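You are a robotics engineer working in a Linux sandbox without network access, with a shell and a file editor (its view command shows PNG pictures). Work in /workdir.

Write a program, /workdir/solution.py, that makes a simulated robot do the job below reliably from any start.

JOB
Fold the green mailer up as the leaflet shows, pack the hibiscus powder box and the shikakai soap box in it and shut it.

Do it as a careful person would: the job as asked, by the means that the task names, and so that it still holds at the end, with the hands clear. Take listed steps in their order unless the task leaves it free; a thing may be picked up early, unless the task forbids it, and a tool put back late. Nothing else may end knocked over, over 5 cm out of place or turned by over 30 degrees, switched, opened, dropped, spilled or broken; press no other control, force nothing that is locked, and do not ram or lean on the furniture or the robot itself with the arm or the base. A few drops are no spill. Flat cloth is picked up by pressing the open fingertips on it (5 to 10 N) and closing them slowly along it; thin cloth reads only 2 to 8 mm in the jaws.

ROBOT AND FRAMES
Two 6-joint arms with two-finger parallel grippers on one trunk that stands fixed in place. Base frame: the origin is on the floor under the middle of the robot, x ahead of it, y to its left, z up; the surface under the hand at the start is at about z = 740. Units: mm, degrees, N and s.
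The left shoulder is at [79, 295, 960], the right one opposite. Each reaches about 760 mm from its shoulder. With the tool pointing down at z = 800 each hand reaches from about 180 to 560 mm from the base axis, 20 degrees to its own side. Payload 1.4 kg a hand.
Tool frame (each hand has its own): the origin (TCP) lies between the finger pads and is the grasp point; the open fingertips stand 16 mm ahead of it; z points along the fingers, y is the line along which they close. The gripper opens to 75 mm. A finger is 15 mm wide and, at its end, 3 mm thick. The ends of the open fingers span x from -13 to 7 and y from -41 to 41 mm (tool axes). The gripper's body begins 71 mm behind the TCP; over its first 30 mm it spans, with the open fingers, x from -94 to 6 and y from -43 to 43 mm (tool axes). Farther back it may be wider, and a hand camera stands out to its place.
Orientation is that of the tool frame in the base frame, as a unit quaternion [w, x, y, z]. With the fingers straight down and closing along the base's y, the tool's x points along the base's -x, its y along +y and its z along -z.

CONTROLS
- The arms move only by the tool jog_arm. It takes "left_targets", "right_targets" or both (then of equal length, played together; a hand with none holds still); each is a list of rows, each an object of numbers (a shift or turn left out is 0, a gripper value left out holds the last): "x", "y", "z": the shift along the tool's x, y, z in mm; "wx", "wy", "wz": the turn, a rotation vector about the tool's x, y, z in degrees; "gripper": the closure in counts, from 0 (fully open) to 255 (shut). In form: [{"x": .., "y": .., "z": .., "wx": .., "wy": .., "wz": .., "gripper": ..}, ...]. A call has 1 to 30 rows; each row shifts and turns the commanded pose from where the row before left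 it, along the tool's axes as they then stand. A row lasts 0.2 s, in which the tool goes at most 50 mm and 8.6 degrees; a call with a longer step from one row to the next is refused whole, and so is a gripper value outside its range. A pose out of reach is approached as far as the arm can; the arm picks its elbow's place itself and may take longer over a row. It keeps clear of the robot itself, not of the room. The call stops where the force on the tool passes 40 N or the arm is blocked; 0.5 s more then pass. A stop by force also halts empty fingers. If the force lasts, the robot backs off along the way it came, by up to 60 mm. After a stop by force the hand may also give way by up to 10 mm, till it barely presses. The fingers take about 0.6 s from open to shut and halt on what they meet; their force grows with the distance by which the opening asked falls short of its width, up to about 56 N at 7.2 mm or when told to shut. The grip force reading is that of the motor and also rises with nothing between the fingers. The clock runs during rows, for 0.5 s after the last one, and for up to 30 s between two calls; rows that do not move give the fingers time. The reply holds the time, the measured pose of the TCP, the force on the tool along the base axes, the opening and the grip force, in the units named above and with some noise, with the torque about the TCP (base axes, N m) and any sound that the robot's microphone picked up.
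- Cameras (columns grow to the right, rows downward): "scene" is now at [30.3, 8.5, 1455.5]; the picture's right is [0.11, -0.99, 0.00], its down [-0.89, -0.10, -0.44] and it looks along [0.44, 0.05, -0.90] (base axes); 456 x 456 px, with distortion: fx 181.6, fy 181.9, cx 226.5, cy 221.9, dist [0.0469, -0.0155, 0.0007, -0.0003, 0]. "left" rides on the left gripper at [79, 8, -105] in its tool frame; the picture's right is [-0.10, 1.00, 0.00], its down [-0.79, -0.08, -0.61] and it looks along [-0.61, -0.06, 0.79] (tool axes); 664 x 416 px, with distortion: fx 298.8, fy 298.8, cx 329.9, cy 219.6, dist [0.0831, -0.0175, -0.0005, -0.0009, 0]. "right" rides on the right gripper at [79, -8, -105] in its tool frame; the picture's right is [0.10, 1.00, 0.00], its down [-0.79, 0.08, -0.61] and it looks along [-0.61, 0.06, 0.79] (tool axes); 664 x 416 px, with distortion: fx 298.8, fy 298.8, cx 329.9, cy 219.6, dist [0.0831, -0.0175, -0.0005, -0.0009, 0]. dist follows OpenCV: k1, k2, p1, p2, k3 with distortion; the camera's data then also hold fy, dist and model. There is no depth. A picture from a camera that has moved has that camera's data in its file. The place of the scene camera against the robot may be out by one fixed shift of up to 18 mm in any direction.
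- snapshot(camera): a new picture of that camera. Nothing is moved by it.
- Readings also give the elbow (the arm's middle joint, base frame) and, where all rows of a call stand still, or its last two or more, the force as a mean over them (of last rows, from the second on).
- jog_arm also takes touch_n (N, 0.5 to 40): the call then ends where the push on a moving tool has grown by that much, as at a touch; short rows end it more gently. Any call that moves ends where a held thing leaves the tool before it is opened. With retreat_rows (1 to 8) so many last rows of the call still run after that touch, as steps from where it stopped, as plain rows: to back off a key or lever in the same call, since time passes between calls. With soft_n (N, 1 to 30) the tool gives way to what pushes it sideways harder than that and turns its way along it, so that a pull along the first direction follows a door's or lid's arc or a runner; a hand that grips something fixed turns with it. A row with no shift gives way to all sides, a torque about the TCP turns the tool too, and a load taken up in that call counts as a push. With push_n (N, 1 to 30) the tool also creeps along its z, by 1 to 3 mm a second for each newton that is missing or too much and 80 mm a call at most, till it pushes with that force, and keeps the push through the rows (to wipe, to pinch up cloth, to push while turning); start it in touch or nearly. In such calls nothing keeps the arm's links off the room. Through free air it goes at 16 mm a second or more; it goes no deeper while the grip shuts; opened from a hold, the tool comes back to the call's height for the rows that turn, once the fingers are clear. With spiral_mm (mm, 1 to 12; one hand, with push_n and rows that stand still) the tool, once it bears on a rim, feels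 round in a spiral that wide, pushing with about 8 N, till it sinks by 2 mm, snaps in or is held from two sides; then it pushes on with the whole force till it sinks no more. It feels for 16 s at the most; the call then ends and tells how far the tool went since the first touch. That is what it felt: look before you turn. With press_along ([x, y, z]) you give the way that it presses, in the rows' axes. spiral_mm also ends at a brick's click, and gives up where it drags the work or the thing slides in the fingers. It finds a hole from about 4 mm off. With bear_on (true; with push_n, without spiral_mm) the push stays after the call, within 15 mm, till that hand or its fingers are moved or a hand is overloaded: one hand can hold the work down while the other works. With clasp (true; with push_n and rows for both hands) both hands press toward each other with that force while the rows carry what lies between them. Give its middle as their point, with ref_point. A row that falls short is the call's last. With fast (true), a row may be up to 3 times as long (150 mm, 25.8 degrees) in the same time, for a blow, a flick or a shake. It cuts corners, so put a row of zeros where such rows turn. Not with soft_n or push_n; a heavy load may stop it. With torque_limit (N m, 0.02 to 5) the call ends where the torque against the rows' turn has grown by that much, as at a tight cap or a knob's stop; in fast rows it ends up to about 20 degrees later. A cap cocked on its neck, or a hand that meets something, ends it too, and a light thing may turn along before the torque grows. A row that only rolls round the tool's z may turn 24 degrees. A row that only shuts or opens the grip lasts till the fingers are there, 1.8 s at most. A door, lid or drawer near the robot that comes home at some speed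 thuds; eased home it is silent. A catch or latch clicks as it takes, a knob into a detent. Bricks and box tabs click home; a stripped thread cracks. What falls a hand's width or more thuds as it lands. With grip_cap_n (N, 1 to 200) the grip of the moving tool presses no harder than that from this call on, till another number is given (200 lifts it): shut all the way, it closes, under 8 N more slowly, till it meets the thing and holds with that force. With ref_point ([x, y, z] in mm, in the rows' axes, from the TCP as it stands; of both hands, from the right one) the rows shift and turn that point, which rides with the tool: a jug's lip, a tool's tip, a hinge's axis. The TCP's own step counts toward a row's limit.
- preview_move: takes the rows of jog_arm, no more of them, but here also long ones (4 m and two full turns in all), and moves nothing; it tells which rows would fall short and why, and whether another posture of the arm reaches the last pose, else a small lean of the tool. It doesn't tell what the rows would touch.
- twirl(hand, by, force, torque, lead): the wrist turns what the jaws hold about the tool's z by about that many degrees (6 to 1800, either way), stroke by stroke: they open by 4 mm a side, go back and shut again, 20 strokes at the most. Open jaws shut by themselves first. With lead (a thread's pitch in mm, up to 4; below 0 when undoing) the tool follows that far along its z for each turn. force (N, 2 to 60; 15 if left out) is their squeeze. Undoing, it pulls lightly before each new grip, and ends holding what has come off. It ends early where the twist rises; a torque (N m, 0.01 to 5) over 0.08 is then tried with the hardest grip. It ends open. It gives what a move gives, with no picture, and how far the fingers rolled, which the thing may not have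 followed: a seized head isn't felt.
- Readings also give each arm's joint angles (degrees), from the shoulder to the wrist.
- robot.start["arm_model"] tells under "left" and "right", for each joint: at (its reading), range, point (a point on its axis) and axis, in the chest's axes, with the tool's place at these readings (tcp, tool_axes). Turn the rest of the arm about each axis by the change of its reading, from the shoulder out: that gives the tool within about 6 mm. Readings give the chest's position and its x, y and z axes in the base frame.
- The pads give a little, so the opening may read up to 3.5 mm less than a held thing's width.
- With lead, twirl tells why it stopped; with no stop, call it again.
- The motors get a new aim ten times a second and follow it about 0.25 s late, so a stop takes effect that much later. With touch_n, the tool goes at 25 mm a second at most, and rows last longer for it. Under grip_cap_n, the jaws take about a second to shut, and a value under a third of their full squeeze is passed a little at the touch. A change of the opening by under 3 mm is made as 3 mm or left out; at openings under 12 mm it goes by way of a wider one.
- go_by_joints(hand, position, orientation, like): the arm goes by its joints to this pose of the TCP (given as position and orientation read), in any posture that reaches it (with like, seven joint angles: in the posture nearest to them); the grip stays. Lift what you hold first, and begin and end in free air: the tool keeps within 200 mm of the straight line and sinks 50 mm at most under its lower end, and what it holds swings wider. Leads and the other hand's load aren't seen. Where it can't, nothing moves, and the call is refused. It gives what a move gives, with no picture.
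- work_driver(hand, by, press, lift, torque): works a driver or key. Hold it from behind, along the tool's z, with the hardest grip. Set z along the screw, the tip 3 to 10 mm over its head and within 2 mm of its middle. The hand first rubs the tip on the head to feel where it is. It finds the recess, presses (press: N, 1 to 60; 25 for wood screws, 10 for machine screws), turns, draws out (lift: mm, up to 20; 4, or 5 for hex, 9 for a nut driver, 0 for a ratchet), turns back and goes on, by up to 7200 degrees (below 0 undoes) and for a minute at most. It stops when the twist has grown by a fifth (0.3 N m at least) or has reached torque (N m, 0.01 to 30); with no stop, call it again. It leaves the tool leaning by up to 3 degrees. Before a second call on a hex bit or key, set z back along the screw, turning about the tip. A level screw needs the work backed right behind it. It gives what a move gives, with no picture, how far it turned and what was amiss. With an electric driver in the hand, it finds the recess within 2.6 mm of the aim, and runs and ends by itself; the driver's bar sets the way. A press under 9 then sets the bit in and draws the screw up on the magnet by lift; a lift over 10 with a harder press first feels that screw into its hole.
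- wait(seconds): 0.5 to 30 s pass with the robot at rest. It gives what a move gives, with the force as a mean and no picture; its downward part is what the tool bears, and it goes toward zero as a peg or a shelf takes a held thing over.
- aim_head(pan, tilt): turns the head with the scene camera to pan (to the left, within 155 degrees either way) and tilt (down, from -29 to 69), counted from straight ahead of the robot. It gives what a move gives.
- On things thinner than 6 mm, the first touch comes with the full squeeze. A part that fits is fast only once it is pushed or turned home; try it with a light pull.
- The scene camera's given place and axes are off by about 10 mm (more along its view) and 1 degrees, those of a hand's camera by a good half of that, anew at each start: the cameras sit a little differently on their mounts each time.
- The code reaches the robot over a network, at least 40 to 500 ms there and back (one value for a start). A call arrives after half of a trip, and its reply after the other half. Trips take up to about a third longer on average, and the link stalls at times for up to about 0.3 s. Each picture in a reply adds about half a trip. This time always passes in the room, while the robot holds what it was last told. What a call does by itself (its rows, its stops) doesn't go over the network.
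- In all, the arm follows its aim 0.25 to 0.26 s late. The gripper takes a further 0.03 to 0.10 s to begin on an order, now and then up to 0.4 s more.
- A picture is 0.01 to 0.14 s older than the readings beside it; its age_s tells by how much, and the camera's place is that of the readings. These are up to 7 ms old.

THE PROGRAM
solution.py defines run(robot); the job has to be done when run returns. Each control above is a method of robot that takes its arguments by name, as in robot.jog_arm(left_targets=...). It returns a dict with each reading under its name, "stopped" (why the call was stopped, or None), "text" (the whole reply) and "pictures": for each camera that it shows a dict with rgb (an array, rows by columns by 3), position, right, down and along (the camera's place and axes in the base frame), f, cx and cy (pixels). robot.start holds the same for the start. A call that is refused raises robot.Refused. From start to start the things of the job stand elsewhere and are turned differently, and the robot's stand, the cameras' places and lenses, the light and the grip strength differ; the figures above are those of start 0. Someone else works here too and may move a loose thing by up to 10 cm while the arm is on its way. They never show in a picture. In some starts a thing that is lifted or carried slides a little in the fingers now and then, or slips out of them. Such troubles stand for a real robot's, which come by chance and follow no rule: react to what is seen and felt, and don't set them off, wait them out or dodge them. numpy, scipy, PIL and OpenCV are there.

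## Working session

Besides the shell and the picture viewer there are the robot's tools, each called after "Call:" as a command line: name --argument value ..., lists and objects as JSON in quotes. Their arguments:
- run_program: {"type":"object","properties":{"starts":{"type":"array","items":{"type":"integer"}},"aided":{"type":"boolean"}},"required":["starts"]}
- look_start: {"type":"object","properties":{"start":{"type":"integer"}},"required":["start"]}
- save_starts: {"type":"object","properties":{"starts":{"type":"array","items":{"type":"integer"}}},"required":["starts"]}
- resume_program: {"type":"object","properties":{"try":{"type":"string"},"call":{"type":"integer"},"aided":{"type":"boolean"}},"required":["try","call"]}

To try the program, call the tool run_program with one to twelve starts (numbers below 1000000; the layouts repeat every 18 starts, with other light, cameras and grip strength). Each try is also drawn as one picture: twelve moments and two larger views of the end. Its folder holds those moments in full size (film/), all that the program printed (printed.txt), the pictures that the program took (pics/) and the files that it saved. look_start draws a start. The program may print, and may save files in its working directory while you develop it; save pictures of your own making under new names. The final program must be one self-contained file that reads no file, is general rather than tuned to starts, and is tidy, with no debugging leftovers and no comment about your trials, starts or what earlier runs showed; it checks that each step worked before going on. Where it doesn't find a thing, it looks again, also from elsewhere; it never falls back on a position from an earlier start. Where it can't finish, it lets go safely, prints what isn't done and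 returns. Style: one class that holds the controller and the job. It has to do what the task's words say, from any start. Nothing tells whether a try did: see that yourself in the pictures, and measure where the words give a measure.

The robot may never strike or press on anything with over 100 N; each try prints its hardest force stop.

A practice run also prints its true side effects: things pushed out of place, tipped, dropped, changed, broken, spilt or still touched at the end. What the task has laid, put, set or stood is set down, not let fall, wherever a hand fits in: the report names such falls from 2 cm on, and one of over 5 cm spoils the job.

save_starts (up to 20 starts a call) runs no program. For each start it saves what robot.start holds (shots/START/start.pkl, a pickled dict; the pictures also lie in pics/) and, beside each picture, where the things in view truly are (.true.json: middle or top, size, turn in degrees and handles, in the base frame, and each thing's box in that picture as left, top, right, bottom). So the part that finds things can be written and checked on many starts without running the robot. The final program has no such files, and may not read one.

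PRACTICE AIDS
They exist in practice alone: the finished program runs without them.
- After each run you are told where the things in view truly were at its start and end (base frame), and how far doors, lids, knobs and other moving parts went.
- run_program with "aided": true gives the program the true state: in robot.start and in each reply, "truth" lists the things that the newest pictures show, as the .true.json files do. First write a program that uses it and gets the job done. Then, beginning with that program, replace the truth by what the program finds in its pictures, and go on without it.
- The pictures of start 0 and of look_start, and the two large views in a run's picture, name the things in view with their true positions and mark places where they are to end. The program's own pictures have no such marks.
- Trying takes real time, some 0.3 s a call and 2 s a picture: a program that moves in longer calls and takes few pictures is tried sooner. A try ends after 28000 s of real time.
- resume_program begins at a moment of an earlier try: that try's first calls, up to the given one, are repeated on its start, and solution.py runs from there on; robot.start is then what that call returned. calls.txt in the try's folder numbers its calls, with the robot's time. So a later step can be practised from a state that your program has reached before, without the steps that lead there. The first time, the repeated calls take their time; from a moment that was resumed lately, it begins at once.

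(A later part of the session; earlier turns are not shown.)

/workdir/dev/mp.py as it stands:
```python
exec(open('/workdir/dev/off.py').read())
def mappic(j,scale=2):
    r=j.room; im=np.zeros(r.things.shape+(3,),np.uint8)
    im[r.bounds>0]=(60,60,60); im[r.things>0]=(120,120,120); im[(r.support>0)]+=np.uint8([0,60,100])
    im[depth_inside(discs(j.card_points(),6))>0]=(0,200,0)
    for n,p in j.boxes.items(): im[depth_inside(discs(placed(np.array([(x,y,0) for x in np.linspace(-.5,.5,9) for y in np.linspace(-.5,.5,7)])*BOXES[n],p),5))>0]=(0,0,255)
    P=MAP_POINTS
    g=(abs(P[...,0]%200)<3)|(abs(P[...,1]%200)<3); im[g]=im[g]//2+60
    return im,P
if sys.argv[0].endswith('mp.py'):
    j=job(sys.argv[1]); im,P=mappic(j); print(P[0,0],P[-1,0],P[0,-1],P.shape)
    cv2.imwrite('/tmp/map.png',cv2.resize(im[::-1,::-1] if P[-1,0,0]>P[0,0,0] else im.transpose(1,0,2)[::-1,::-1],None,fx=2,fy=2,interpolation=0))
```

```bash
cd /workdir; sed -n 270,540p src/f_folding.py; cat dev/devwrap.py; cat dev/q.sh dev/s.sh dev/ed.py
```

```text
            self.move(hand, *[on_wall(0)] * 6, cap=squeeze)
            start = self.reached(hand)[2]
            for force in (12, 18, 22, 25, 28, 31):
                self.move(hand, *[on_wall(None, start, force)] * 2, step=3)
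                if self.reached(hand)[2] < 21 or (self.clicks >= 2 and force >= 22):
                    break
            self.move(hand, *[on_wall(None, self.reached(hand)[2] + 4)] * 2, step=6)
            if stroke and self.clicks >= 2:
                break
        self.move(hand, *[self.goal[hand]._replace(opening=26)] * 3, on_wall(26, 110), cap=200)

    def fold_side(self):
        def rise():
            return self.fold('outerR') + self.fold('topR') + self.fold('innerR')

        self.hold_front(18)
        if self.fold('outerR') > STANDING:
            self.clicks = 2
            self.approach(self.worker, self.on_wall(26, 110), self.on_wall(26, 80))
            self.move(self.worker, self.on_wall(26), step=12)
        else:
            if self.fold('outerR') < 20:
                for _ in range(2):
                    if rise() < 6:
                        self.pry('innerR', (163.1, 0), X, 62.2, leaning(26, 90), (15, 25, 33), 3)
                self.require(5 < rise() < 60, 'the side did not lift')
                self.crease_side()
                self.require(self.fold('outerR') > 20, 'the side did not stay up')
            self.clicks = 0
            self.roll_side()
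        self.seat_side()
        if self.clicks >= 2:
            self.clicked.add('R' if self.flip > 0 else 'L')
        self.expect({'back': 89, 'back earR': 90, 'front earR': 90})
        self.let_go(self.helper)

    def locked(self, side):
        """A side that is not held by its tabs springs half way down again."""
        return side in self.clicked and self.angles['outer' + side] > STANDING

    def is_packed(self, name):
        return name in self.packed

    def pack(self, name, slot):
        """Brings a box in under the standing lid and slides it to the back, out of the tuck flap's way."""
        hand = self.worker

        def at(height, y=3):
            return Way(np.array([slot, y, CARD + height]), leaning(PACKING_LEAN, 90), point=PAD_CENTRE)

        def deliver():
            self.approach(hand, at(130, y=-70), at(105, y=-15), at(90, y=-4))
            self.set_down(hand, name, at, at(10, y=11)._replace(force=Y))
            self.move(hand, at(90, y=-4), at(130, y=-70), step=15)

        if self.script is not None:
            return deliver()
        for _ in range(3):
            self.locate_box(name)
            self.rest(self.helper)
            grips = self.box_grips(name, [hand], [PACKING_LEAN])
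            if grips:
                self.transfer(name, grips[0], deliver)
                self.rest(hand)
                return self.spot_boxes(self.view('scene'))
            self.park(name, NOWHERE, [hand])
        raise Setback(f'the {name} cannot be gripped')

    def crease_flap(self, name, at, azimuth, most, effort):
        """Pinches a flap of the standing lid and bends it, so that it stays about half way in.

        effort gives the force and the torque for a place of the fingers.
        """
        hand, start, rest = self.worker, self.fold(name), 0.56 * most
        lid = {'back': self.fold('back'), 'lid': self.fold('lid')}

        def bent(angle, share=0.0, away=0, opening=None):
            way = astride(name, {**lid, name: angle}, at + away * np.array(cos_sin(azimuth)), azimuth, opening=opening)
            force, torque = effort(way.place)
            return way._replace(force=share * force, torque=share * torque)

        self.approach(hand, bent(start, away=62, opening=36), bent(start, away=33))
        self.move(hand, bent(start), step=10)
        self.pinch(hand, bent(start))
        self.move(hand, bent(start + 15, 0.8), *[bent(angle, 1) for angle in np.linspace(start + 25, most, 8)], turn=4)
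        self.check_card(hand)
        self.dwell(4)
        self.move(hand, bent((most + rest) / 2, 0.5), bent(rest), bent(rest, opening=36), bent(rest), bent(rest),
                  bent(rest, away=48), turn=5)
        self.look(hand)
        self.require(self.fold(name) > 25, 'a flap did not stay bent')

    def squeeze_flap(self, name, hinge, inward, edge, lean, torque):
        """Folds a half bent flap over with one finger while the other stands behind the lid.

        Stops at 138 degrees and gives the function that makes the ways for further angles.
        """
        hand, start = self.worker, self.fold(name)
        rotation, origin = panel_frames(self.mirrored(self.angles))['lid']
        cos_lean, sin_lean = cos_sin(lean)
        tool = rotation @ pointing(inward * cos_lean - edge * sin_lean,
                                   (edge * cos_lean + inward * sin_lean) * (1 if name == 'tuck' else -1))

        def squeezed(angle, effort=0.0, gap=1, radius=44, away=0, opening=None):
            c, s = cos_sin(angle)
            height, depth = radius * s - CARD / 2 * c, -radius * c - CARD / 2 * s - 6 * sin_lean - away
            opening = opening or height + CARD / 2 + gap
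            return Way(rotation @ (hinge + inward * depth + Z * (height - opening / 2)) + origin, tool,
                       rotation @ (inward * s + Z * max(c, 0)) * effort * torque / radius, opening=opening,
                       folds={name: angle})

        first = min(start, 85)
        self.approach(hand, squeezed(first, gap=10, away=45), squeezed(first, gap=10, away=16))
        self.move(hand, *[squeezed(angle, np.interp(angle, [start, start + 35], [0.1, 0.9]), 10)
                          for angle in np.linspace(first, 90, 5)], step=5)
        self.move(hand, squeezed(102, 1, 8), squeezed(114, 1, 5), squeezed(126, 1), step=4)
        self.move(hand, *[squeezed(138, 1)] * 3, step=4, cap=20)
        return squeezed

    def fold_wing(self):
        hand = self.worker
        self.hold_front(15)
        if self.fold('wingR') < 35:
            self.crease_flap('wingR', np.array([114, 182]), 35, 102, lambda place: (0 * Z, -190 * Z))
        squeezed = self.squeeze_flap('wingR', np.array([82, 183, 0]), -X, Y, 25, 200)
        self.move(hand, *[squeezed(150, 1, radius=42)] * 2, *[squeezed(153, 1, radius=40)] * 4, step=4)
        self.dwell(25)
        self.move(hand, *[way for way in (squeezed(150, 0.8, radius=42), squeezed(135, 0.6), squeezed(125, 0.4, 4),
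                                          squeezed(116, 0.3, opening=54)) for _ in range(2)], step=6, cap=200)
        self.move(hand, squeezed(100, opening=54), squeezed(80, opening=54), step=2)
        self.move(hand, squeezed(80, away=45, opening=54))
        self.expect({'wingR': 92})
        self.let_go(self.helper)

    def on_lid(self, angle, off=1.5, force=0):
        return Way(LID_HINGE + spin(X, angle) @ [-45, off, 75], spin(Y, -35) @ spin(X, 10) @ DOWN, -force * Z,
                   opening=0, folds={'lid': angle})

    def lower_lid(self):
        """Lowers the lid with the tuck flap squeezed under it, and lets the flap spring against the front wall.

        The flap is not folded flat, for it is its spring that keeps the lid down. Under a lid that
        already leans there is no room to pin the front wall. The helper is left on the lid.
        """
        hand, helper, push = self.worker, self.helper, 1.2 * Y - 3 * Z
        pinned = self.fold('lid') < 7 or self.fold('tuck') < 30
        if pinned:
            self.hold_front(15)
        if self.fold('tuck') < 30:
            self.crease_flap('tuck', np.array([57, 264.7]), 45, 76,
                             lambda place: (push, 215 * X + np.cross(([0, 57, 174] - place) * (Y + Z), push)))
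        held = self.squeeze_flap('tuck', np.array([20, 229.3, 0]), -Y, X, 40, 215 * pinned)(138)
        start = self.fold('lid')

        def lowered(angle, effort=0.0, opening=None, away=0, up=0, tuck=130):
            tool = spin(X, angle - start) @ held.tool
            place = LID_HINGE + spin(X, angle - start) @ (held.place - LID_HINGE + up * Y) - away * tool[:, 2]
            force = spin(X, angle) @ [0, -np.interp(angle, [0, 25], [1, 2.8]), -np.interp(angle, [0, 45], [5, 1.5])]
            return Way(place, tool, effort * force, opening=opening, folds={'lid': angle, 'tuck': tuck})

        self.loose_grip = True
        self.move(hand, lowered(start, 0.7 * pinned), step=4)
        self.holding.add(hand)
        if pinned:
            self.let_go(helper)
            self.rest(helper)
        for angle in np.linspace(start, TUCKED, 11)[1:]:
            self.move(hand, lowered(angle, min(1, (angle - start) / (0.7 * abs(start) + 1))), turn=3)
        self.approach(helper, self.on_lid(TUCKED, 60), self.on_lid(TUCKED, 14))
        self.move(helper, self.on_lid(TUCKED, 0, 3), step=4)
        self.move(hand, *[lowered(TUCKED, 0, held.opening + 8, 0, 4)] * 2, lowered(TUCKED, 0, None, 25, 4, 110),
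                  lowered(TUCKED, 0, None, 50, 4, 103), lowered(TUCKED, 0, None, 55, 35, 103), step=6)
        self.loose_grip = False

    def shut(self):
        """Gets the tuck flap in behind the front wall, then presses the lid home."""
        helper, on_lid, start = self.helper, self.on_lid, self.fold('lid')
        if start < TUCKED:
            self.lower_lid()
        else:
            self.approach(helper, on_lid(start, 60), on_lid(start, 14))
        self.move(helper, *[on_lid(angle, 0, force) for angle, force in ((75, 4), (83, 5)) if angle > start],
                  on_lid(90, 0, 7), *[on_lid(92, 0, 12)] * 2, step=4)
        self.dwell(30)
        self.move(helper, on_lid(90, 0, 3), on_lid(88), on_lid(80), step=2)
        self.move(helper, on_lid(80, 60))
        self.expect({'lid': 91, 'tuck': 89})

    # ------------------------------------------------------------------------------- the job

    def stages(self, swing_flip):
        def folded(least, *names):
            return lambda: all(self.angles[name] >= least for name in names)

        def ears(side):
            return 'back ear' + side, 'front ear' + side

        sides, walls = (('right', 'R', 1), ('left', 'L', -1)), ('front', 'back', 'lid')
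        wing = 'wingR' if swing_flip > 0 else 'wingL'
        upright = Stage('the back wall leans', folded(79, 'back'), walls, [sided(self.nudge_back, flip) for flip in (1, -1)])
        return [
            Stage('the front wall is not up', folded(74, 'front'), ('front', 'front earR', 'front earL'),
                  [Variant(flip, hand, self.raise_front) for flip, hand in product((1, -1), SIDE)]),
            Stage('the lid is not lifted', folded(6, wing), (wing,),
                  [Variant(swing_flip, hand, self.lift_wing) for hand in SIDE]),
            Stage('the back wall is not up', folded(74, 'back'), (*walls, *ears('R'), *ears('L'), 'wingR', 'wingL'),
                  self.swings(swing_flip)),
            *[Stage(f'the {word} ears are not in', folded(EAR_IN, *ears(side)), (*walls, *ears('R'), *ears('L')),
                    [sided(self.fold_ears, flip)]) for word, side, flip in sides],
            *[Stage(f'the {word} side is not locked', partial(self.locked, side),
                    (*walls, *ears(side), 'outer' + side, 'top' + side, 'inner' + side),
                    [sided(self.fold_side, flip)], upright) for word, side, flip in sides],
            *[Stage(f'the {name} is not packed', partial(self.is_packed, name), ('lid',),
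                    [Variant(1, hand, partial(self.pack, name, slot), name) for hand in SIDE])
              for name, slot in zip(BOXES, (30, -32))],
            *[Stage(f'the {word} wing is not in', folded(83, 'wing' + side), ('lid', 'wing' + side),
                    [sided(self.fold_wing, flip)]) for word, side, flip in sides],
            Stage('the lid is not shut', folded(86, 'lid'), ('lid', 'tuck'),
                  [sided(self.shut, flip) for flip in (1, -1)])]

    def attempt(self, stage):
        """Tries a stage till a look shows it done."""
        trouble = 'it did not hold'
        for attempt in range(ATTEMPTS + 1):
            try:
                self.moving = stage.folds
                if attempt:
                    self.look()
                if stage.done():
                    return
                if attempt < ATTEMPTS:
                    if stage.first:
                        self.attempt(stage.first)
                        self.moving = stage.folds
                    self.flip, self.worker, action, _ = self.prepare(stage)
                    self.rest(self.helper)
                    action()
            except Setback as setback:
                trouble = str(setback)
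                self.recover()
        raise Setback(trouble)

    def begin(self):
        """Gets to know the place, and gives the stages as they suit it."""
        self.survey()
        self.calibrate()
        stages = self.stages(min((1, -1), key=self.swing_cost))
        self.foresee(stages)
        return stages

    def do(self):
        left = self.stages(1)
        try:
            left = self.begin()
            while left:
                self.later_zones.pop(left[0].title, None)
                self.attempt(left[0])
                left.pop(0)
        except Setback as setback:
            print(f'Not finished ({setback}):', '; '.join(stage.title for stage in left))
        self.recover()


# ======================= development wrapper (not part of the program) =======================
import pickle, time, os, traceback, re
np.set_printoptions(precision=1, suppress=True, linewidth=220)
TN={'front wall':'front','back wall':'back','lid':'lid','tuck flap':'tuck'}
for _a,_b in (('right','R'),('left','L')):
    TN.update({_a+' outer wall':'outer'+_b,_a+' wall top':'top'+_b,_a+' inner wall':'inner'+_b,_a+' back ear':'back ear'+_b,_a+' front ear':'front ear'+_b,_a+' lid wing':'wing'+_b})
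def sh(n): return n.replace('back ear','be').replace('front ear','fe').replace('outer','o').replace('inner','i').replace('top','t').replace('wing','w')
def fm(v,d=0): return ','.join(f'%.{d}f'%a for a in v)
class Spy:
    def __init__(s,robot,job): s.r=robot; s.job=job; s.Refused=robot.Refused; s.start=robot.start
    def __getattr__(s,name):
        def f(**kw):
            r=getattr(s.r,name)(**kw); j=s.job; j.calls+=1; j.take_truth(r)
            odd=[l for l in r['text'].splitlines() if not re.match(r'(time|left_|right_|chest|head pan|left joints|right joints|heard: click|stops so far)',l)]
            if odd and name!='snapshot': j.log('TEXT',' | '.join(odd)[:400])
            if name=='snapshot': j.last_pic=(kw['camera'],r['pictures'][kw['camera']])
            return r
        return f
class Dev(MailerJob):
    def __init__(s,robot):
        s.calls=0; s.tang={}; s.tpose=None; s.tbox={}; s.shown={}; s.t0=time.time(); s.npic=0
        MailerJob.__init__(s,Spy(robot,s))
    def log(s,*a): open('trace.txt','a').write(' '.join(map(str,(s.calls,*a)))+'\n')
    def take_truth(s,r):
        piv={}
        for t in r.get('truth') or []:
            n=TN.get(t['name'][13:])
            if n: s.tang[n]=t['now']; piv[n]=t['pivot']
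            if t['name'].endswith(' box'): s.tbox[t['name']]=np.array([*t['centre'],t['yaw'],t.get('tilt',0)])
            if t['name']=='green mailer': s.tpose=np.array([*t['centre'][:2],t['yaw']]); s.tlift=(t['centre'][2]-741,t['tilt'])
    def off(s):
        if s.tpose is None or s.pose is None: return ''
        d=s.tpose-s.pose; return 'mv'+fm([*(spin(Z,-s.pose[2])@[*d[:2],0])[:2]*[s.flip,1],wrap(d[2])*s.flip],1)+(' lift%.0f,%.0f'%s.tlift if max(s.tlift)>1 else '')
    def play(s,hand,rows,cap=None):
        try: MailerJob.play(s,hand,rows,cap)
        finally:
            if rows and s.pose is not None:
                ch={n:round(a) for n,a in s.tang.items() if abs(a-s.shown.get(n,0))>1.5}; s.shown.update({n:s.tang[n] for n in ch}); r=s.reading; o=f'{hand[0]} n{len(rows)}'
                if hand in s.goal and norm(s.reached(hand)-s.goal[hand].place)<40: o+=f" g{fm(s.goal[hand].place)} e{fm(s.reached(hand)-s.goal[hand].place)} F{fm(spin(Z,-s.pose[2])@r[hand+'_wrist_force']*[s.flip,1,1])} op{r[hand+'_opening']:.1f}/{r[hand+'_gripper_force']:.0f}"
                else: o+=' fly '+fm(r[hand+'_position'])+' e%.0f'%norm(s.measured(hand)[0]-s.aim[hand][0])
                s.log(o,s.off(),' '.join(f'{sh(n)}={a}' for n,a in s.mirrored(ch).items()),'CLICK'*('heard: click' in r['text']),r['stopped'] or '')
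    def view(s,camera):
        v=MailerJob.view(s,camera); os.makedirs('v',exist_ok=True)
        pickle.dump(dict(cam=camera,pic=s.last_pic[1],read={k:a for k,a in s.reading.items() if k!='pictures'},x=s.errors,scene=s.scene_camera,pose=s.pose,angles=s.angles,tpose=s.tpose,tang=dict(s.tang),tbox=dict(s.tbox),locked=set(s.clicked)),open(f'v/{s.calls:04d}.pkl','wb')); return v
    def read_folds(s,views,pose):
        f=MailerJob.read_folds(s,views,pose); s.share=max(f.share,s.share); return f
    def look(s,*hands):
        if s.script is not None: return
        t=time.time(); s.share=0; MailerJob.look(s,*hands)
        s.log('LOOK %.2f %.0fs'%(s.share,time.time()-t),fm(s.pose),s.off(),' '.join(f'{sh(n)}={a:.0f}'+(f'/{s.tang[n]:.0f}' if n in s.tang and abs(s.tang[n]-a)>2 else '') for n,a in s.angles.items() if abs(a)>2 or abs(s.tang.get(n,0))>2))
    def locate_box(s,name):
        MailerJob.locate_box(s,name); s.log('BOX',name[:4],fm(s.boxes[name]),'true',fm(s.tbox.get(name,[])))
    def save(s,name):
        d={k:v for k,v in s.__dict__.items() if k not in('robot','reading','last_pic')}; d['room']=tuple(s.room) if s.room else None; d['goal']={}
        pickle.dump(d,open(f'state_{s.calls}.pkl','wb')); s.log('SAVE',name,'t%.0f real%.0f'%(s.reading['time'],time.time()-s.t0))
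    def load_state(s,run,call):
        s.__dict__.update(pickle.load(open(f'/workdir/runs/{run}/state_{call}.pkl','rb'))); s.moving=FOLDS; s.room=Room(*s.room); s.t0=time.time(); s.clicked=s.__dict__.pop('locked',s.clicked)
    def prepare(s,stage):
        t=time.time(); v=MailerJob.prepare(s,stage); sc=s.rehearse(v)[0]
        s.log('PREP',stage.title[4:18],fm(s.pose),v.flip,v.worker,'leeway %.0f'%s.leeway(sc,s.pose[None])[0],'%.0fs'%(time.time()-t)); s.save('prepared'); return v
    def course(s,cost,toll):
        tc,path=MailerJob.course(s,cost,toll); s.log('COURSE',fm(path[0]),'->',fm(path[-1]),'cost %.0f togo %.0f'%(at_poses(cost,path[-1:])[0],at_poses(tc,path[:1])[0])); return tc,path
    def attempt(s,stage):
        if s.RESUME and s.FIRST:
            if s.FIRST not in stage.title: return
            s.FIRST=None
        if not stage.done(): s.save(stage.title)
        if s.STOP and s.STOP in stage.title: raise Setback('dev stop')
        MailerJob.attempt(s,stage)
    def call(s,control,**kw):
        try: MailerJob.call(s,control,**kw)
        except Setback as e: s.log('SETBACK',e); raise
    def require(s,c,trouble):
        if s.script is None and not c: s.log('SETBACK',trouble)
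        MailerJob.require(s,c,trouble)
    def dwell(s,seconds):
        MailerJob.dwell(s,seconds)
        if s.script is None and s.RESUME and seconds>=20: s.robot.snapshot(camera='scene'); s.log('DWELL',*[f'{sh(n)}={a:.1f}' for n,a in s.mirrored(s.tang).items() if n in('back','lid','tuck','front')])
    def glance(s): MailerJob.glance(s); s.log('GLANCE',fm(s.pose),s.off())
    def begin(s):
        if s.RESUME:
            s.load_state(*s.RESUME[:2])
            if len(s.RESUME)>2:
                s.calls=s.RESUME[2]; s.aim={h:s.measured(h) for h in SIDE}; s.take_truth(s.reading); s.pose=s.tpose.copy(); s.angles={**s.angles,**s.tang}; s.recover(); s.glance(); s.look()
            return s.stages(min((1,-1),key=s.swing_cost) if s.angles['back']<30 else 1)
        st=MailerJob.begin(s); s.log('CAL',fm(s.pose),s.off(),*[fm(e,1) for e in s.errors.values()]); return st
    RESUME=None; STOP=None; FIRST=None
def _logged(n):
    def f(s,*a,**k):
        if s.script is None: s.log('>',n,*[x if isinstance(x,str) else fm(x) for x in a if isinstance(x,str) or isinstance(x,np.ndarray) and x.shape==(3,) and n in('put','pick')])
        return getattr(MailerJob,n)(s,*a,**k)
    return f
for _n in 'pry take_edge hold_down hold_front push_ear nudge_back crease_side roll_side seat_side crease_flap squeeze_flap carry drag park put pick draw_box make_way lift_wing recover'.split(): setattr(Dev,_n,_logged(_n))
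def main(robot,table={},stop=None):
    t=robot.start['time']; Dev.RESUME=None; Dev.STOP=stop
    if t>0: Dev.RESUME,Dev.FIRST,Dev.STOP=table[min(table,key=lambda k:abs(k-t))]
    s=Dev(robot)
    try: s.do()
    except Exception: s.log(traceback.format_exc()); print('CRASH',traceback.format_exc()[-300:])
    s.log('END real%.0f'%(time.time()-s.t0))
cd /workdir; for d in runs/$1_start*; do r=$(basename $d); echo "== $r"; sh dev/s.sh $r | grep -E "SETBACK|TEXT|SAVE the|CRASH|Trace|END|> put|draw_box" | grep -v "TEXT stopped" | sed -e 's/SAVE the //; s/ is not.*//; s/ are not.*//; s/; the commanded.*//; s/ powder box//; s/ soap box//; s/(the readings.*//' | cut -c1-110 | tr '\n' ';'; echo; done
# sh dev/s.sh run_startK [from] [to]: summary ; with F=1 all lines
cd /workdir; awk -v a=${2:-0} -v b=${3:-99999} '$1>=a && $1<=b || !($1 ~ /^[0-9]+$/)' runs/$1/trace.txt | { [ -n "$F" ] && cat || grep -v '^[0-9]* [lr] n'; } | grep -v "TEXT stops so far: [0-9]*\(, the hardest at [0-9]* N\)\?$" | sed -e 's/ oR=90 tR=82 iR=98 beR=90 feR=90/ [R]/; s/ oL=90 tL=82 iL=98 beL=90 feL=90/ [L]/; s/front=/f=/; s/back=/b=/' | cut -c1-${W:-170}
def sub(p,a,b,n=1):
    p='/workdir/'+p; s=open(p).read(); assert s.count(a)>=1,('missing',p,a[:60]); assert n==0 or s.count(a)==n,('count',s.count(a),a[:60]); open(p,'w').write(s.replace(a,b))
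def between(p,a,b,new):
    p='/workdir/'+p; s=open(p).read(); i=s.index(a); j=s.index(b,i+1) if b else len(s); open(p,'w').write(s[:i]+new+s[j:])
A,B,C,D,E,F=['src/'+n+'.py' for n in 'a_geometry b_vision c_control d_looking e_placing f_folding'.split()]; W='dev/devwrap.py'
```

```bash
cd /workdir; grep -n "^def \|^[A-Z_]* = " src/a_geometry.py src/b_vision.py | cut -c1-170; sed -n '/^def find_box/,/^def map_room/p' src/b_vision.py | head -90; sed -n '/^def hidden/,/^def /p' src/b_vision.py src/a_geometry.py
```

```text
src/a_geometry.py:20:TABLE = 740.0
src/a_geometry.py:25:def unit(v):
src/a_geometry.py:30:def norm(v):
src/a_geometry.py:34:def cos_sin(degrees):
src/a_geometry.py:38:def wrap(degrees):
src/a_geometry.py:42:def spin(axis, degrees):
src/a_geometry.py:50:def turned(rotation, v):
src/a_geometry.py:55:def from_vector(degrees):
src/a_geometry.py:59:def to_vector(rotation):
src/a_geometry.py:63:def nearest_rotation(matrix):
src/a_geometry.py:68:def pointing(z, x):
src/a_geometry.py:75:def on_table(pose):
src/a_geometry.py:81:def cuboid_gap(points, cuboids):
src/a_geometry.py:91:SIDE = {'left': 1, 'right': -1}
src/a_geometry.py:92:OTHER = {'left': 'right', 'right': 'left'}
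src/a_geometry.py:93:ARM_BASE = {hand: np.array([60, 300.0 * side, 960]) for hand, side in SIDE.items()}
src/a_geometry.py:94:LIMITS = np.array([[-148, 173], [-88, 118], [2, 175], [-88, 88], [2, 178], [-118, 118]], float)
src/a_geometry.py:95:STIFFNESS = np.array([80, 80, 80, 10, 10, 10.0])          # of the joints, N m per radian
src/a_geometry.py:97:FLANGE_TO_TCP = np.array([-44, 0, -166.3])
src/a_geometry.py:98:DOWN = np.diag([-1.0, 1, -1])
src/a_geometry.py:99:TIP = np.array([0, 0, 16.0])                              # between the fingertips, tool frame
src/a_geometry.py:100:FULL_OPENING = 75.0
src/a_geometry.py:101:TRUNK_OUTLINE = np.array([166, 425.0])                    # half sizes of the plate that bears the arms
src/a_geometry.py:102:TRUNK = [(np.eye(3), np.array(centre, float), np.array(half, float)) for centre, half in (
src/a_geometry.py:107:FOREARM_BALLS = np.array([(0, 0, 0, 52)] + [(x, 0, 58, 40) for x in (0, 48, 96, 144, 192)], float)
src/a_geometry.py:108:WRIST_BALLS = np.array([(0, -14, 74, 42), (0, 14, 74, 42), (48, 0, 5, 35), (72, 0, 5, 35)], float)
src/a_geometry.py:109:BODY_BALLS = np.array([(x, y, -83, 22) for x in (-76, -44, -12) for y in (-24, 24)]
src/a_geometry.py:113:FINGER_BALLS = np.array([(0, 2, 11, 5), (0, 3, 1, 6), (-11, 3, 1, 6), (-2, 4, -12, 8),
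src/a_geometry.py:117:RADII = np.concatenate([FOREARM_BALLS, WRIST_BALLS, BODY_BALLS, FINGER_BALLS, FINGER_BALLS])[:, 3]
src/a_geometry.py:118:ARM_BALLS = len(FOREARM_BALLS) + len(WRIST_BALLS)
src/a_geometry.py:119:BULKY_BALLS = ARM_BALLS + len(BODY_BALLS)
src/a_geometry.py:124:def forward(hand, q):
src/a_geometry.py:143:def inverse(hand, tcp, tool):
src/a_geometry.py:162:def joint_margin(q):
src/a_geometry.py:166:def arm_balls(chain, opening):
src/a_geometry.py:176:def arm_gap(balls, others):
src/a_geometry.py:182:def joint_torques(chain, point, force, torque=np.zeros(3)):
src/a_geometry.py:188:def gravity_torques(hand, q):
src/a_geometry.py:200:ERROR_MEAN = np.r_[np.zeros(6), 0.03, 0.03, 0.25, np.zeros(11)]
src/a_geometry.py:201:ERROR_SPREAD = np.r_[0.5, 0.6, 0.6, 2.5, 2, 2.5, 0.06, 0.08, 0.3, 9, 6, 5, 0.3, 0.5, [4] * 3, [0.3] * 3]
src/a_geometry.py:202:CAMERA_PLACE = {hand: np.array([79.2, 7.85 * side, -104.7]) for hand, side in SIDE.items()}
src/a_geometry.py:203:CAMERA_AXES = {hand: nearest_rotation([[-0.0976 * side, -0.7865, -0.6099],
src/a_geometry.py:208:def sag_of(errors, gravity):
src/a_geometry.py:214:def true_pose(hand, errors, q, gravity=None):
src/a_geometry.py:222:def readings_for(hand, errors, tcp, tool):
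src/a_geometry.py:233:def camera_mount(hand, errors):
src/a_geometry.py:237:def camera_pose(hand, errors, q, gravity=None):
src/a_geometry.py:245:CARD = 2.7
src/a_geometry.py:249:def mailer_panels():
src/a_geometry.py:283:PANELS = mailer_panels()
src/a_geometry.py:284:FOLDS = list(PANELS)[1:]
src/a_geometry.py:287:def panel_frames(angles):
src/a_geometry.py:300:def placed_frames(pose, angles):
src/a_geometry.py:307:def panel_cuboids(frames):
src/a_geometry.py:316:def panel_corners(angles):
src/a_geometry.py:322:def on_card(name, angles, x, y, off=0):
src/a_geometry.py:328:def stacked(frames, numbers):
src/a_geometry.py:334:def face_points(angles):
src/a_geometry.py:342:def card_samples(angles):
src/a_geometry.py:346:def blank_labels():
src/a_geometry.py:354:def panel_at(points):
src/a_geometry.py:359:def edge_samples(spacing=5.0):
src/a_geometry.py:372:LABELS = blank_labels()
src/b_vision.py:11:BOXES = {'hibiscus powder box': np.array([90, 52, 19.0]), 'shikakai soap box': np.array([78, 48, 19.0])}
src/b_vision.py:14:def make_view(picture, axes, place, arms, wood):
src/b_vision.py:34:def draw_arm(view, balls):
src/b_vision.py:46:def project(view, points):
src/b_vision.py:51:def sight_lines(view, pixels):
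src/b_vision.py:56:def at_pixels(image, pixels, outside):
src/b_vision.py:63:def is_green(view):
src/b_vision.py:67:def is_wood(view):
src/b_vision.py:71:def over_wood(view):
src/b_vision.py:77:def first_panel(origin, directions, frames):
src/b_vision.py:88:def search_pose(views, pose, angles, reach, turn):
src/b_vision.py:108:def find_edges(view, frames, reach, chosen=slice(None)):
src/b_vision.py:152:def edge_errors(view, frames, edges):
src/b_vision.py:157:def nudged(view, error):
src/b_vision.py:162:def carried_by(name):
src/b_vision.py:171:def covered_green(view, frames):
src/b_vision.py:183:def scan_folds(views, pose, angles, names, candidates):
src/b_vision.py:198:def fit_mailer(views, doubts, pose, angles, spreads, reaches=(9, 5, 3, 2)):
src/b_vision.py:239:FINGER_END = np.array([5.5, 38.6, 16.0])
src/b_vision.py:242:def find_fingertips(view, hand):
src/b_vision.py:266:def box_corners(name, pose):
src/b_vision.py:272:def find_box(view, name, allowed):
src/b_vision.py:303:def solve_arm_errors(errors, pose, sightings, fingertips):
src/b_vision.py:337:MAP_POINTS = np.dstack([np.mgrid[-200:1100:CELL, -900:700:CELL].transpose(1, 2, 0), np.full((260, 320), TABLE)])
src/b_vision.py:342:def on_map(field, points):
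src/b_vision.py:347:def depth_inside(mask):
src/b_vision.py:352:def hull_of(mask):
src/b_vision.py:357:def discs(points, radii):
src/b_vision.py:365:def map_room(scene, close_views, mailer, boxes):
def find_box(view, name, allowed):
    """A box's pose from the hull of its colour, and the hull's misfit in mm; None if not in sight.

    allowed tells of points on the table whether the box can be there.
    """
    red, yellow = over_wood(view)
    mask = (red > 0.13) & (yellow < -0.3 if name.startswith('hibiscus') else yellow > -0.08)
    mask = cv2.morphologyEx(np.uint8(mask), cv2.MORPH_CLOSE, np.ones((3, 3)))
    mask = cv2.morphologyEx(mask, cv2.MORPH_OPEN, np.ones((2, 2)) if view.focal[0] < 250 else np.ones((3, 3)))
    directions = np.stack(cos_sin(np.arange(0, 360, 6)))
    fits = []
    for contour in cv2.findContours(mask, cv2.RETR_EXTERNAL, cv2.CHAIN_APPROX_NONE)[0]:
        pixels = contour[:, 0].astype(float)
        ray = sight_lines(view, pixels.mean(0))
        depth = (TABLE + 10 - view.place[2]) / min(ray[2], -0.05)
        middle, size = view.place + depth * ray, depth / view.focal[0]
        inside = cv2.fillConvexPoly(np.zeros_like(mask), cv2.convexHull(contour), 1) > 0
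        if not (1800 < inside.sum() * size**2 < 17000 and np.percentile(red[inside], 70) > 0.19 and allowed(middle)):
            continue
        extent = (pixels @ directions).max(0)

        def misfit(x):
            return ((project(view, box_corners(name, x[:3])) @ directions).max(0) + x[3] - extent) * size

        fit = min((least_squares(misfit, np.r_[middle[:2], yaw, 0], loss='soft_l1', max_nfev=15,
                                 bounds=([-np.inf] * 3 + [-1.5], [np.inf] * 3 + [0.7]))
                   for yaw in (0, 60, 120)), key=lambda result: result.cost)
        fits.append((np.sqrt(np.mean(fit.fun**2)), *fit.x[:3]))
    return (np.array(min(fits)[1:]), min(fits)[0]) if fits else None


def solve_arm_errors(errors, pose, sightings, fingertips):
    """Both arms' errors and the flat blank's pose, from its edges and the fingertips in pictures.

    sightings: (hand, joint readings, view, edges); fingertips: (hand, view, tool point, pixel).
    Also gives each sighting's median misfit in pixels.
    """
    gravity = [gravity_torques(hand, q) for hand, q, _, _ in sightings]

    def state(x):
        return pose + x[:3] * [20, 20, 3], {hand: ERROR_MEAN + ERROR_SPREAD * part
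                                            for hand, part in zip(SIDE, x[3:].reshape(2, -1))}

    def edge_misfits(x):
        where, arms = state(x)
        frames, misfits = placed_frames(where, {}), []
        for (hand, q, view, edges), torques in zip(sightings, gravity):
            axes, place = camera_pose(hand, arms[hand], q, torques)
            misfits.append(edge_errors(view._replace(axes=axes, place=place), frames, edges))
        return misfits

    def misfits(x):
        mounts = {hand: camera_mount(hand, arm) for hand, arm in state(x)[1].items()}
        tips = [2 * (project(view._replace(axes=mounts[hand][0], place=mounts[hand][1]), point) - pixel)
                for hand, view, point, pixel in fingertips]
        return np.concatenate([x] + tips + [e * np.sqrt(12 / len(e)) for e in edge_misfits(x)])

    start = np.concatenate([np.zeros(3)] + [(errors[hand] - ERROR_MEAN) / ERROR_SPREAD for hand in SIDE])
    x = least_squares(misfits, start, loss='soft_l1', f_scale=2, max_nfev=15).x
    return *state(x), [np.median(abs(e)) for e in edge_misfits(x)]


# ------------------------------------------------------------------------------------- room

CELL, MAP_CORNER = 5.0, np.array([-200.0, -900.0])
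MAP_POINTS = np.dstack([np.mgrid[-200:1100:CELL, -900:700:CELL].transpose(1, 2, 0), np.full((260, 320), TABLE)])
# Maps of distances: to whatever stands on the table, to the room's bounds, in from the table's edge.
Room = namedtuple('Room', 'things bounds support')


def on_map(field, points):
    cells = np.clip(np.round((points[..., :2] - MAP_CORNER) / CELL), 0, np.array(field.shape) - 1)
    return field[cells[..., 0].astype(int), cells[..., 1].astype(int)]


def depth_inside(mask):
    """Distance of each cell from the mask's border; negative outside."""
    return CELL * (distance_transform_edt(mask) - distance_transform_edt(~mask))


def hull_of(mask):
    corners = cv2.convexHull(np.int32(np.argwhere(mask)[:, ::-1]))
    return cv2.fillConvexPoly(np.zeros(mask.shape, np.uint8), corners, 1) > 0


def discs(points, radii):
    """A mask on the map with a disc round each point."""
    mask = np.zeros(MAP_POINTS.shape[:2], np.uint8)
    for cell, radius in zip((points[:, :2] - MAP_CORNER) / CELL, np.broadcast_to(radii, len(points))):
        cv2.circle(mask, (round(cell[1]), round(cell[0])), round(radius / CELL), 1, -1)
```

```bash
cd /workdir; sh dev/q.sh 087; ls runs/087_start22 runs/087_start25 | head -70; cat dev/fe.py
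```

```text
== 087_start22
40 front wall;110 back wall;115 > draw_box hibiscus;137 > put left hibiscus 620,200,-40;147 > draw_box shikakai;158 > draw_box shikakai;171 > draw_box shikakai;184 > draw_box shikakai;201 > draw_box shikakai;214 > draw_box shikakai;225 > draw_box shikakai;247 > put right shikakai 640,-160,20;328 right ears;379 left ears;432 right side;466 > draw_box hibiscus;547 left side;597 SETBACK stopped in row 8 (left hand): the force on the tool passed its limit at 40 N ;679 hibiscus;698 > put left hibiscus 260,-80,-100;737 shikakai;745 > draw_box shikakai;788 > draw_box shikakai;803 > draw_box shikakai;850 > draw_box shikakai;881 > draw_box shikakai;896 > draw_box shikakai;939 > draw_box shikakai;979 > draw_box shikakai;1011 > draw_box shikakai;1044 > put right shikakai 280,-220,100;1084 right wing;1148 left wing;1195 lid;1236 TEXT right hand out of reach, approached as far as the arm can: row 9 (row 9: the arm would meet the othe;1236 SETBACK a move fell short;1338 END real1923;
== 087_start23
40 front wall;54 > put left hibiscus 640,0,-20;72 > put right shikakai 620,-140,0;96 SETBACK stopped in row 16 (right hand): the force on the tool passed its limit at 40 N ;97 TEXT left hand out of reach, approached as far as the arm can: row 10 (row 10: joint 4 at its end (1 is at ;97 SETBACK a move fell short;98 TEXT left hand out of reach, approached as far as the arm can: row 8 (row 8: joint 4 at its end (1 is at th;98 SETBACK a move fell short;99 TEXT left hand out of reach, approached as far as the arm can: row 8 (row 8: joint 4 at its end (1 is at th;99 SETBACK a move fell short;142 > put left hibiscus 640,-20,-20;176 TEXT the left forearm leant on something, up to 13 N;187 TEXT the left forearm leant on something, up to 46 N;227 > put left hibiscus 340,-280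,-80;243 > put right hibiscus 200,-500,-140;308 back wall;322 > put right hibiscus 200,-520,-160;340 > put right shikakai 320,-460,-40;408 TEXT the left forearm leant on something, up to 10 N;409 TEXT the left forearm leant on something, up to 18 N;427 TEXT the left forearm leant on something, up to 8 N;428 TEXT the left forearm leant on something, up to 10 N;429 TEXT the left forearm leant on something, up to 8 N;432 right ears;483 left ears;538 right side;539 SETBACK there is no room to work;548 SETBACK there is no room to work;557 SETBACK there is no room to work;566 SETBACK there is no room to work;575 SETBACK there is no room to work;584 SETBACK there is no room to work;593 SETBACK there is no room to work;602 SETBACK there is no room to work;614 END real861;
== 087_start24
40 front wall;113 > put left shikakai 300,300,60;182 back wall;194 > put left shikakai 600,300,40;211 SETBACK the shikakai;231 > put left shikakai 640,340,-20;235 TEXT the left forearm leant on something, up to 4 N;323 right ears;375 left ears;388 > put left hibiscus 520,340,0;445 right side;517 left side;599 hibiscus;615 > put left hibiscus 320,200,60;648 shikakai;694 right wing;752 left wing;796 lid;894 END real1510;
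== 087_start25
51 front wall;55 > draw_box hibiscus;78 > put right hibiscus 640,-140,20;97 > put right shikakai 280,-480,-80;186 back wall;201 > put right hibiscus 680,-120,20;279 right ears;329 left ears;381 right side;472 left side;556 hibiscus;592 > draw_box hibiscus;605 > draw_box hibiscus;709 > draw_box hibiscus;751 > draw_box hibiscus;776 > draw_box hibiscus;789 > draw_box hibiscus;818 > draw_box hibiscus;828 END real1261;
runs/087_start22:
calls.txt
film
film.png
pics
printed.txt
solution.py
state_1029.pkl
state_1084.pkl
state_110.pkl
state_1100.pkl
state_1148.pkl
state_1149.pkl
state_1195.pkl
state_1211.pkl
state_1253.pkl
state_1303.pkl
state_1320.pkl
state_267.pkl
state_328.pkl
state_344.pkl
state_379.pkl
state_394.pkl
state_40.pkl
state_432.pkl
state_473.pkl
state_547.pkl
state_561.pkl
state_621.pkl
state_679.pkl
state_680.pkl
state_70.pkl
state_737.pkl
state_738.pkl
state_752.pkl
state_795.pkl
state_810.pkl
state_857.pkl
state_888.pkl
state_903.pkl
trace.txt
v

runs/087_start25:
calls.txt
film
film.png
pics
printed.txt
solution.py
state_146.pkl
state_186.pkl
state_222.pkl
state_279.pkl
state_293.pkl
state_329.pkl
state_345.pkl
state_381.pkl
state_397.pkl
state_472.pkl
state_488.pkl
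state_51.pkl
state_556.pkl
state_557.pkl
state_600.pkl
state_612.pkl
state_674.pkl
state_716.pkl
state_758.pkl
state_783.pkl
exec(open('/workdir/dev/mp.py').read())
def table(j,why=False):
    angles=j.angles; out=[]; P=POSES.reshape(-1,3)
    S=j.stages(min((1,-1),key=j.swing_cost)); S.insert(5,S[5].first)
    for st in S:
        scs,ends=zip(*(j.rehearse(v,angles) for v in st.variants))
        c=np.array([j.discomfort(s,P) for s in scs]); v,b=np.unravel_index(c.argmin(),c.shape); angles=ends[v]
        m=c.min(); lee=AMPLE-m/40 if m<=440 else 3-(m-440)/100
        out.append('%s %.0f/%d'%(st.title[4:9]+st.title[9:13].replace(' ',''),lee,(c<=440).sum()))
        if why and lee<8: print(st.title,v,P[b],explain(j,scs[v],P[b]))
    return ' | '.join(out)
if sys.argv[0].endswith('fe.py'):
    for k in sys.argv[1:]:
        f=glob.glob(f'runs/088_start{k}/state_*.pkl')[0]; j=job(f); t=time.time(); print('L%d'%(int(k)%18),table(j,True),'%.0fs'%(time.time()-t))
```

```bash
cd /workdir; sed -n 14,106p src/b_vision.py; sed -n 81,90p src/a_geometry.py; sh dev/s.sh 087_start25 550 700 | cut -c1-150
```

```text
def make_view(picture, axes, place, arms, wood):
    """arms: the ball centres of each arm; wood: its colour, unless the card in sight tells better."""
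    focal, centre = np.array([picture['f'], picture['fy']]), np.array([picture['cx'], picture['cy']])
    matrix = np.array([[focal[0], 0, centre[0]], [0, focal[1], centre[1]], [0, 0, 1]])
    height, width = picture['rgb'].shape[:2]
    maps = cv2.initUndistortRectifyMap(matrix, np.array(picture['dist'], float), None, matrix,
                                       (width, height), cv2.CV_32FC1)
    image = cv2.remap(picture['rgb'], *maps, cv2.INTER_CUBIC, borderMode=cv2.BORDER_REPLICATE)
    image = cv2.GaussianBlur(image.astype(np.float32), (0, 0), 0.6) + 4
    colour = np.log(image[..., :2] / image[..., 1:])
    card = cv2.erode(np.uint8(np.all(abs(colour - wood - GREEN) < 0.2, -1)), np.ones((5, 5))) > 0
    if card.sum() > 1000:
        wood = np.median(colour[card], 0) - GREEN
    hidden = np.uint8((maps[0] < 1) | (maps[0] > width - 2) | (maps[1] < 1) | (maps[1] > height - 2))
    view = View(axes, place, focal, centre, wood, *cv2.split(colour - np.float32(wood)), np.log(image.sum(-1)), hidden)
    for balls in arms:
        draw_arm(view, balls)
    return view


def draw_arm(view, balls):
    """Marks what an arm hides: its parts are the hulls of runs of its balls."""
    depth = (balls - view.place) @ view.axes[:, 2]
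    ring = np.stack(cos_sin(np.arange(0, 360, 30)), -1)
    radii = view.focal[0] * (RADII + 3) / np.maximum(depth, 1)
    rims = project(view, balls)[:, None] + ring * radii[:, None, None]
    for first, last in ((0, 6), (6, 10), (10, 16), (16, 19), (19, 23), (24, 37), (37, 50)):
        ahead = rims[first:last][depth[first:last] > RADII[first:last] + 15]
        if len(ahead):
            cv2.fillConvexPoly(view.hidden, cv2.convexHull(np.int32(ahead.reshape(-1, 2))), 1)


def project(view, points):
    local = (points - view.place) @ view.axes
    return local[..., :2] / np.maximum(local[..., 2:], 1) * view.focal + view.centre


def sight_lines(view, pixels):
    flat = (pixels - view.centre) / view.focal
    return np.concatenate([flat, np.ones_like(flat[..., :1])], -1) @ view.axes.T


def at_pixels(image, pixels, outside):
    """The nearest pixels' values."""
    u, v = np.moveaxis(np.round(pixels).astype(int), -1, 0)
    inside = (u >= 0) & (u < image.shape[1]) & (v >= 0) & (v < image.shape[0])
    return np.where(inside, image[v * inside, u * inside], outside)


def is_green(view):
    return (view.red < GREEN_BELOW) & (view.yellow > -0.2)


def is_wood(view):
    return (abs(view.red) < 0.08) & (abs(view.yellow) < 0.11)


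def over_wood(view):
    """red and yellow less what is left of them on the bare table in this very picture."""
    bare = (abs(view.red) < 0.15) & (abs(view.yellow) < 0.15)
    return [tint - (np.median(tint[bare]) if bare.sum() > 500 else 0) for tint in (view.red, view.yellow)]


def first_panel(origin, directions, frames):
    """Number of the first panel that each line of sight meets, or -1."""
    nearest, number = np.full(directions.shape[:-1], np.inf), np.full(directions.shape[:-1], -1)
    for index, (rotation, shift) in enumerate(frames.values()):
        start, along = (origin - shift) @ rotation, directions @ rotation
        reach = (np.sign(start[2]) * CARD / 2 - start[2]) / (along[..., 2] + 1e-9)
        hit = (reach > 0) & (reach < nearest) & (panel_at(start + reach[..., None] * along) == index)
        nearest, number = np.where(hit, reach, nearest), np.where(hit, index, number)
    return number


def search_pose(views, pose, angles, reach, turn):
    """The pose near a guess at which the mailer covers most green and least wood."""
    points = face_points(angles)
    scores = [(1.0 * is_green(view) - 0.7 * is_wood(view)) * (view.hidden == 0) for view in views]
    for step in (20, 7, 2.5):
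        shifts = np.arange(-(reach // step), reach // step + 1) * step
        turns = np.arange(-(turn * 2.5 // step), turn * 2.5 // step + 1) * step / 2.5
        poses = pose + np.stack(np.meshgrid(shifts, shifts, turns), -1).reshape(-1, 3)
        total = np.zeros(len(poses))
        for view, score in zip(views, scores):
            blur = 0.3 * step * view.focal[0] / norm(view.place - on_table(pose)[1])
            score = cv2.GaussianBlur(score, (0, 0), max(blur, 0.5))
            for part in np.array_split(np.arange(len(poses)), len(poses) // 2000 + 1):
                yaw, centre = on_table(poses[part])
                pixels = project(view, points @ np.swapaxes(yaw, 1, 2) + centre[:, None])
                total[part] += at_pixels(score, pixels, 0).sum(1)
        pose, reach, turn = poses[np.argmax(total)], 1.3 * step, 0.52 * step
    return pose

def cuboid_gap(points, cuboids):
    """Distance of each point from the nearest of some cuboids (rotation, centre, half sizes)."""
    gap = np.full(points.shape[:-1], 1e3)
    for rotation, centre, half in cuboids:
        gap = np.minimum(gap, norm(np.maximum(abs((points - centre) @ rotation) - half, 0)))
    return gap


# ------------------------------------------------------------------------------------- arms

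556 LOOK 0.83 6s 488,-58,-75 mv4.4,-11.9,0.0 f=89 b=88 [R] oL=90 tL=82/80 iL=98 beL=90 feL=90
556 SAVE the hibiscus powder box is not packed t1462 real984
557 PREP hibiscus powde 488,-58,-75 1 right leeway 12 1s
557 SAVE prepared t1462 real985
572 BOX hibi 681,-123,19 true 671,-119,749,20,0
573 > park hibiscus powder box
591 BOX hibi 680,-120,20 true 671,-119,749,20,0
592 > draw_box hibiscus powder box
592 > recover
599 LOOK 0.86 5s 486,-60,-75 mv-5.4,-10.4,-0.0 f=89 b=88 [R] oL=89 tL=82/80 iL=98 beL=90 feL=90
600 PREP hibiscus powde 486,-60,-75 1 right leeway 12 1s
600 SAVE prepared t1546 real1029
602 BOX hibi 680,-122,21 true 671,-119,749,20,0
602 > park hibiscus powder box
604 BOX hibi 681,-121,21 true 671,-119,749,20,0
605 > draw_box hibiscus powder box
605 > recover
611 LOOK 0.86 4s 486,-58,-75 mv-4.1,-10.8,0.1 f=89 b=88 oR=88 tR=82 iR=98 beR=90 feR=90 oL=89 tL=82/80 iL=98 beL=90 feL=90
612 PREP hibiscus powde 486,-58,-75 1 right leeway 12 1s
612 SAVE prepared t1567 real1042
631 BOX hibi 679,-121,20 true 671,-119,749,20,0
631 > park hibiscus powder box
649 > recover
656 LOOK 0.87 4s 486,-58,-75 mv-4.0,-10.3,0.0 f=89 b=88 oR=91 tR=82 iR=98 beR=90 feR=90 oL=90 tL=82/80 iL=98 beL=90 feL=90
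674 BOX hibi 681,-122,20 true 671,-119,749,20,0
674 PREP hibiscus powde 486,-58,-75 1 right leeway 12 17s
674 SAVE prepared t1681 real1096
689 BOX hibi 682,-123,17 true 671,-119,749,20,0
690 > park hibiscus powder box
```

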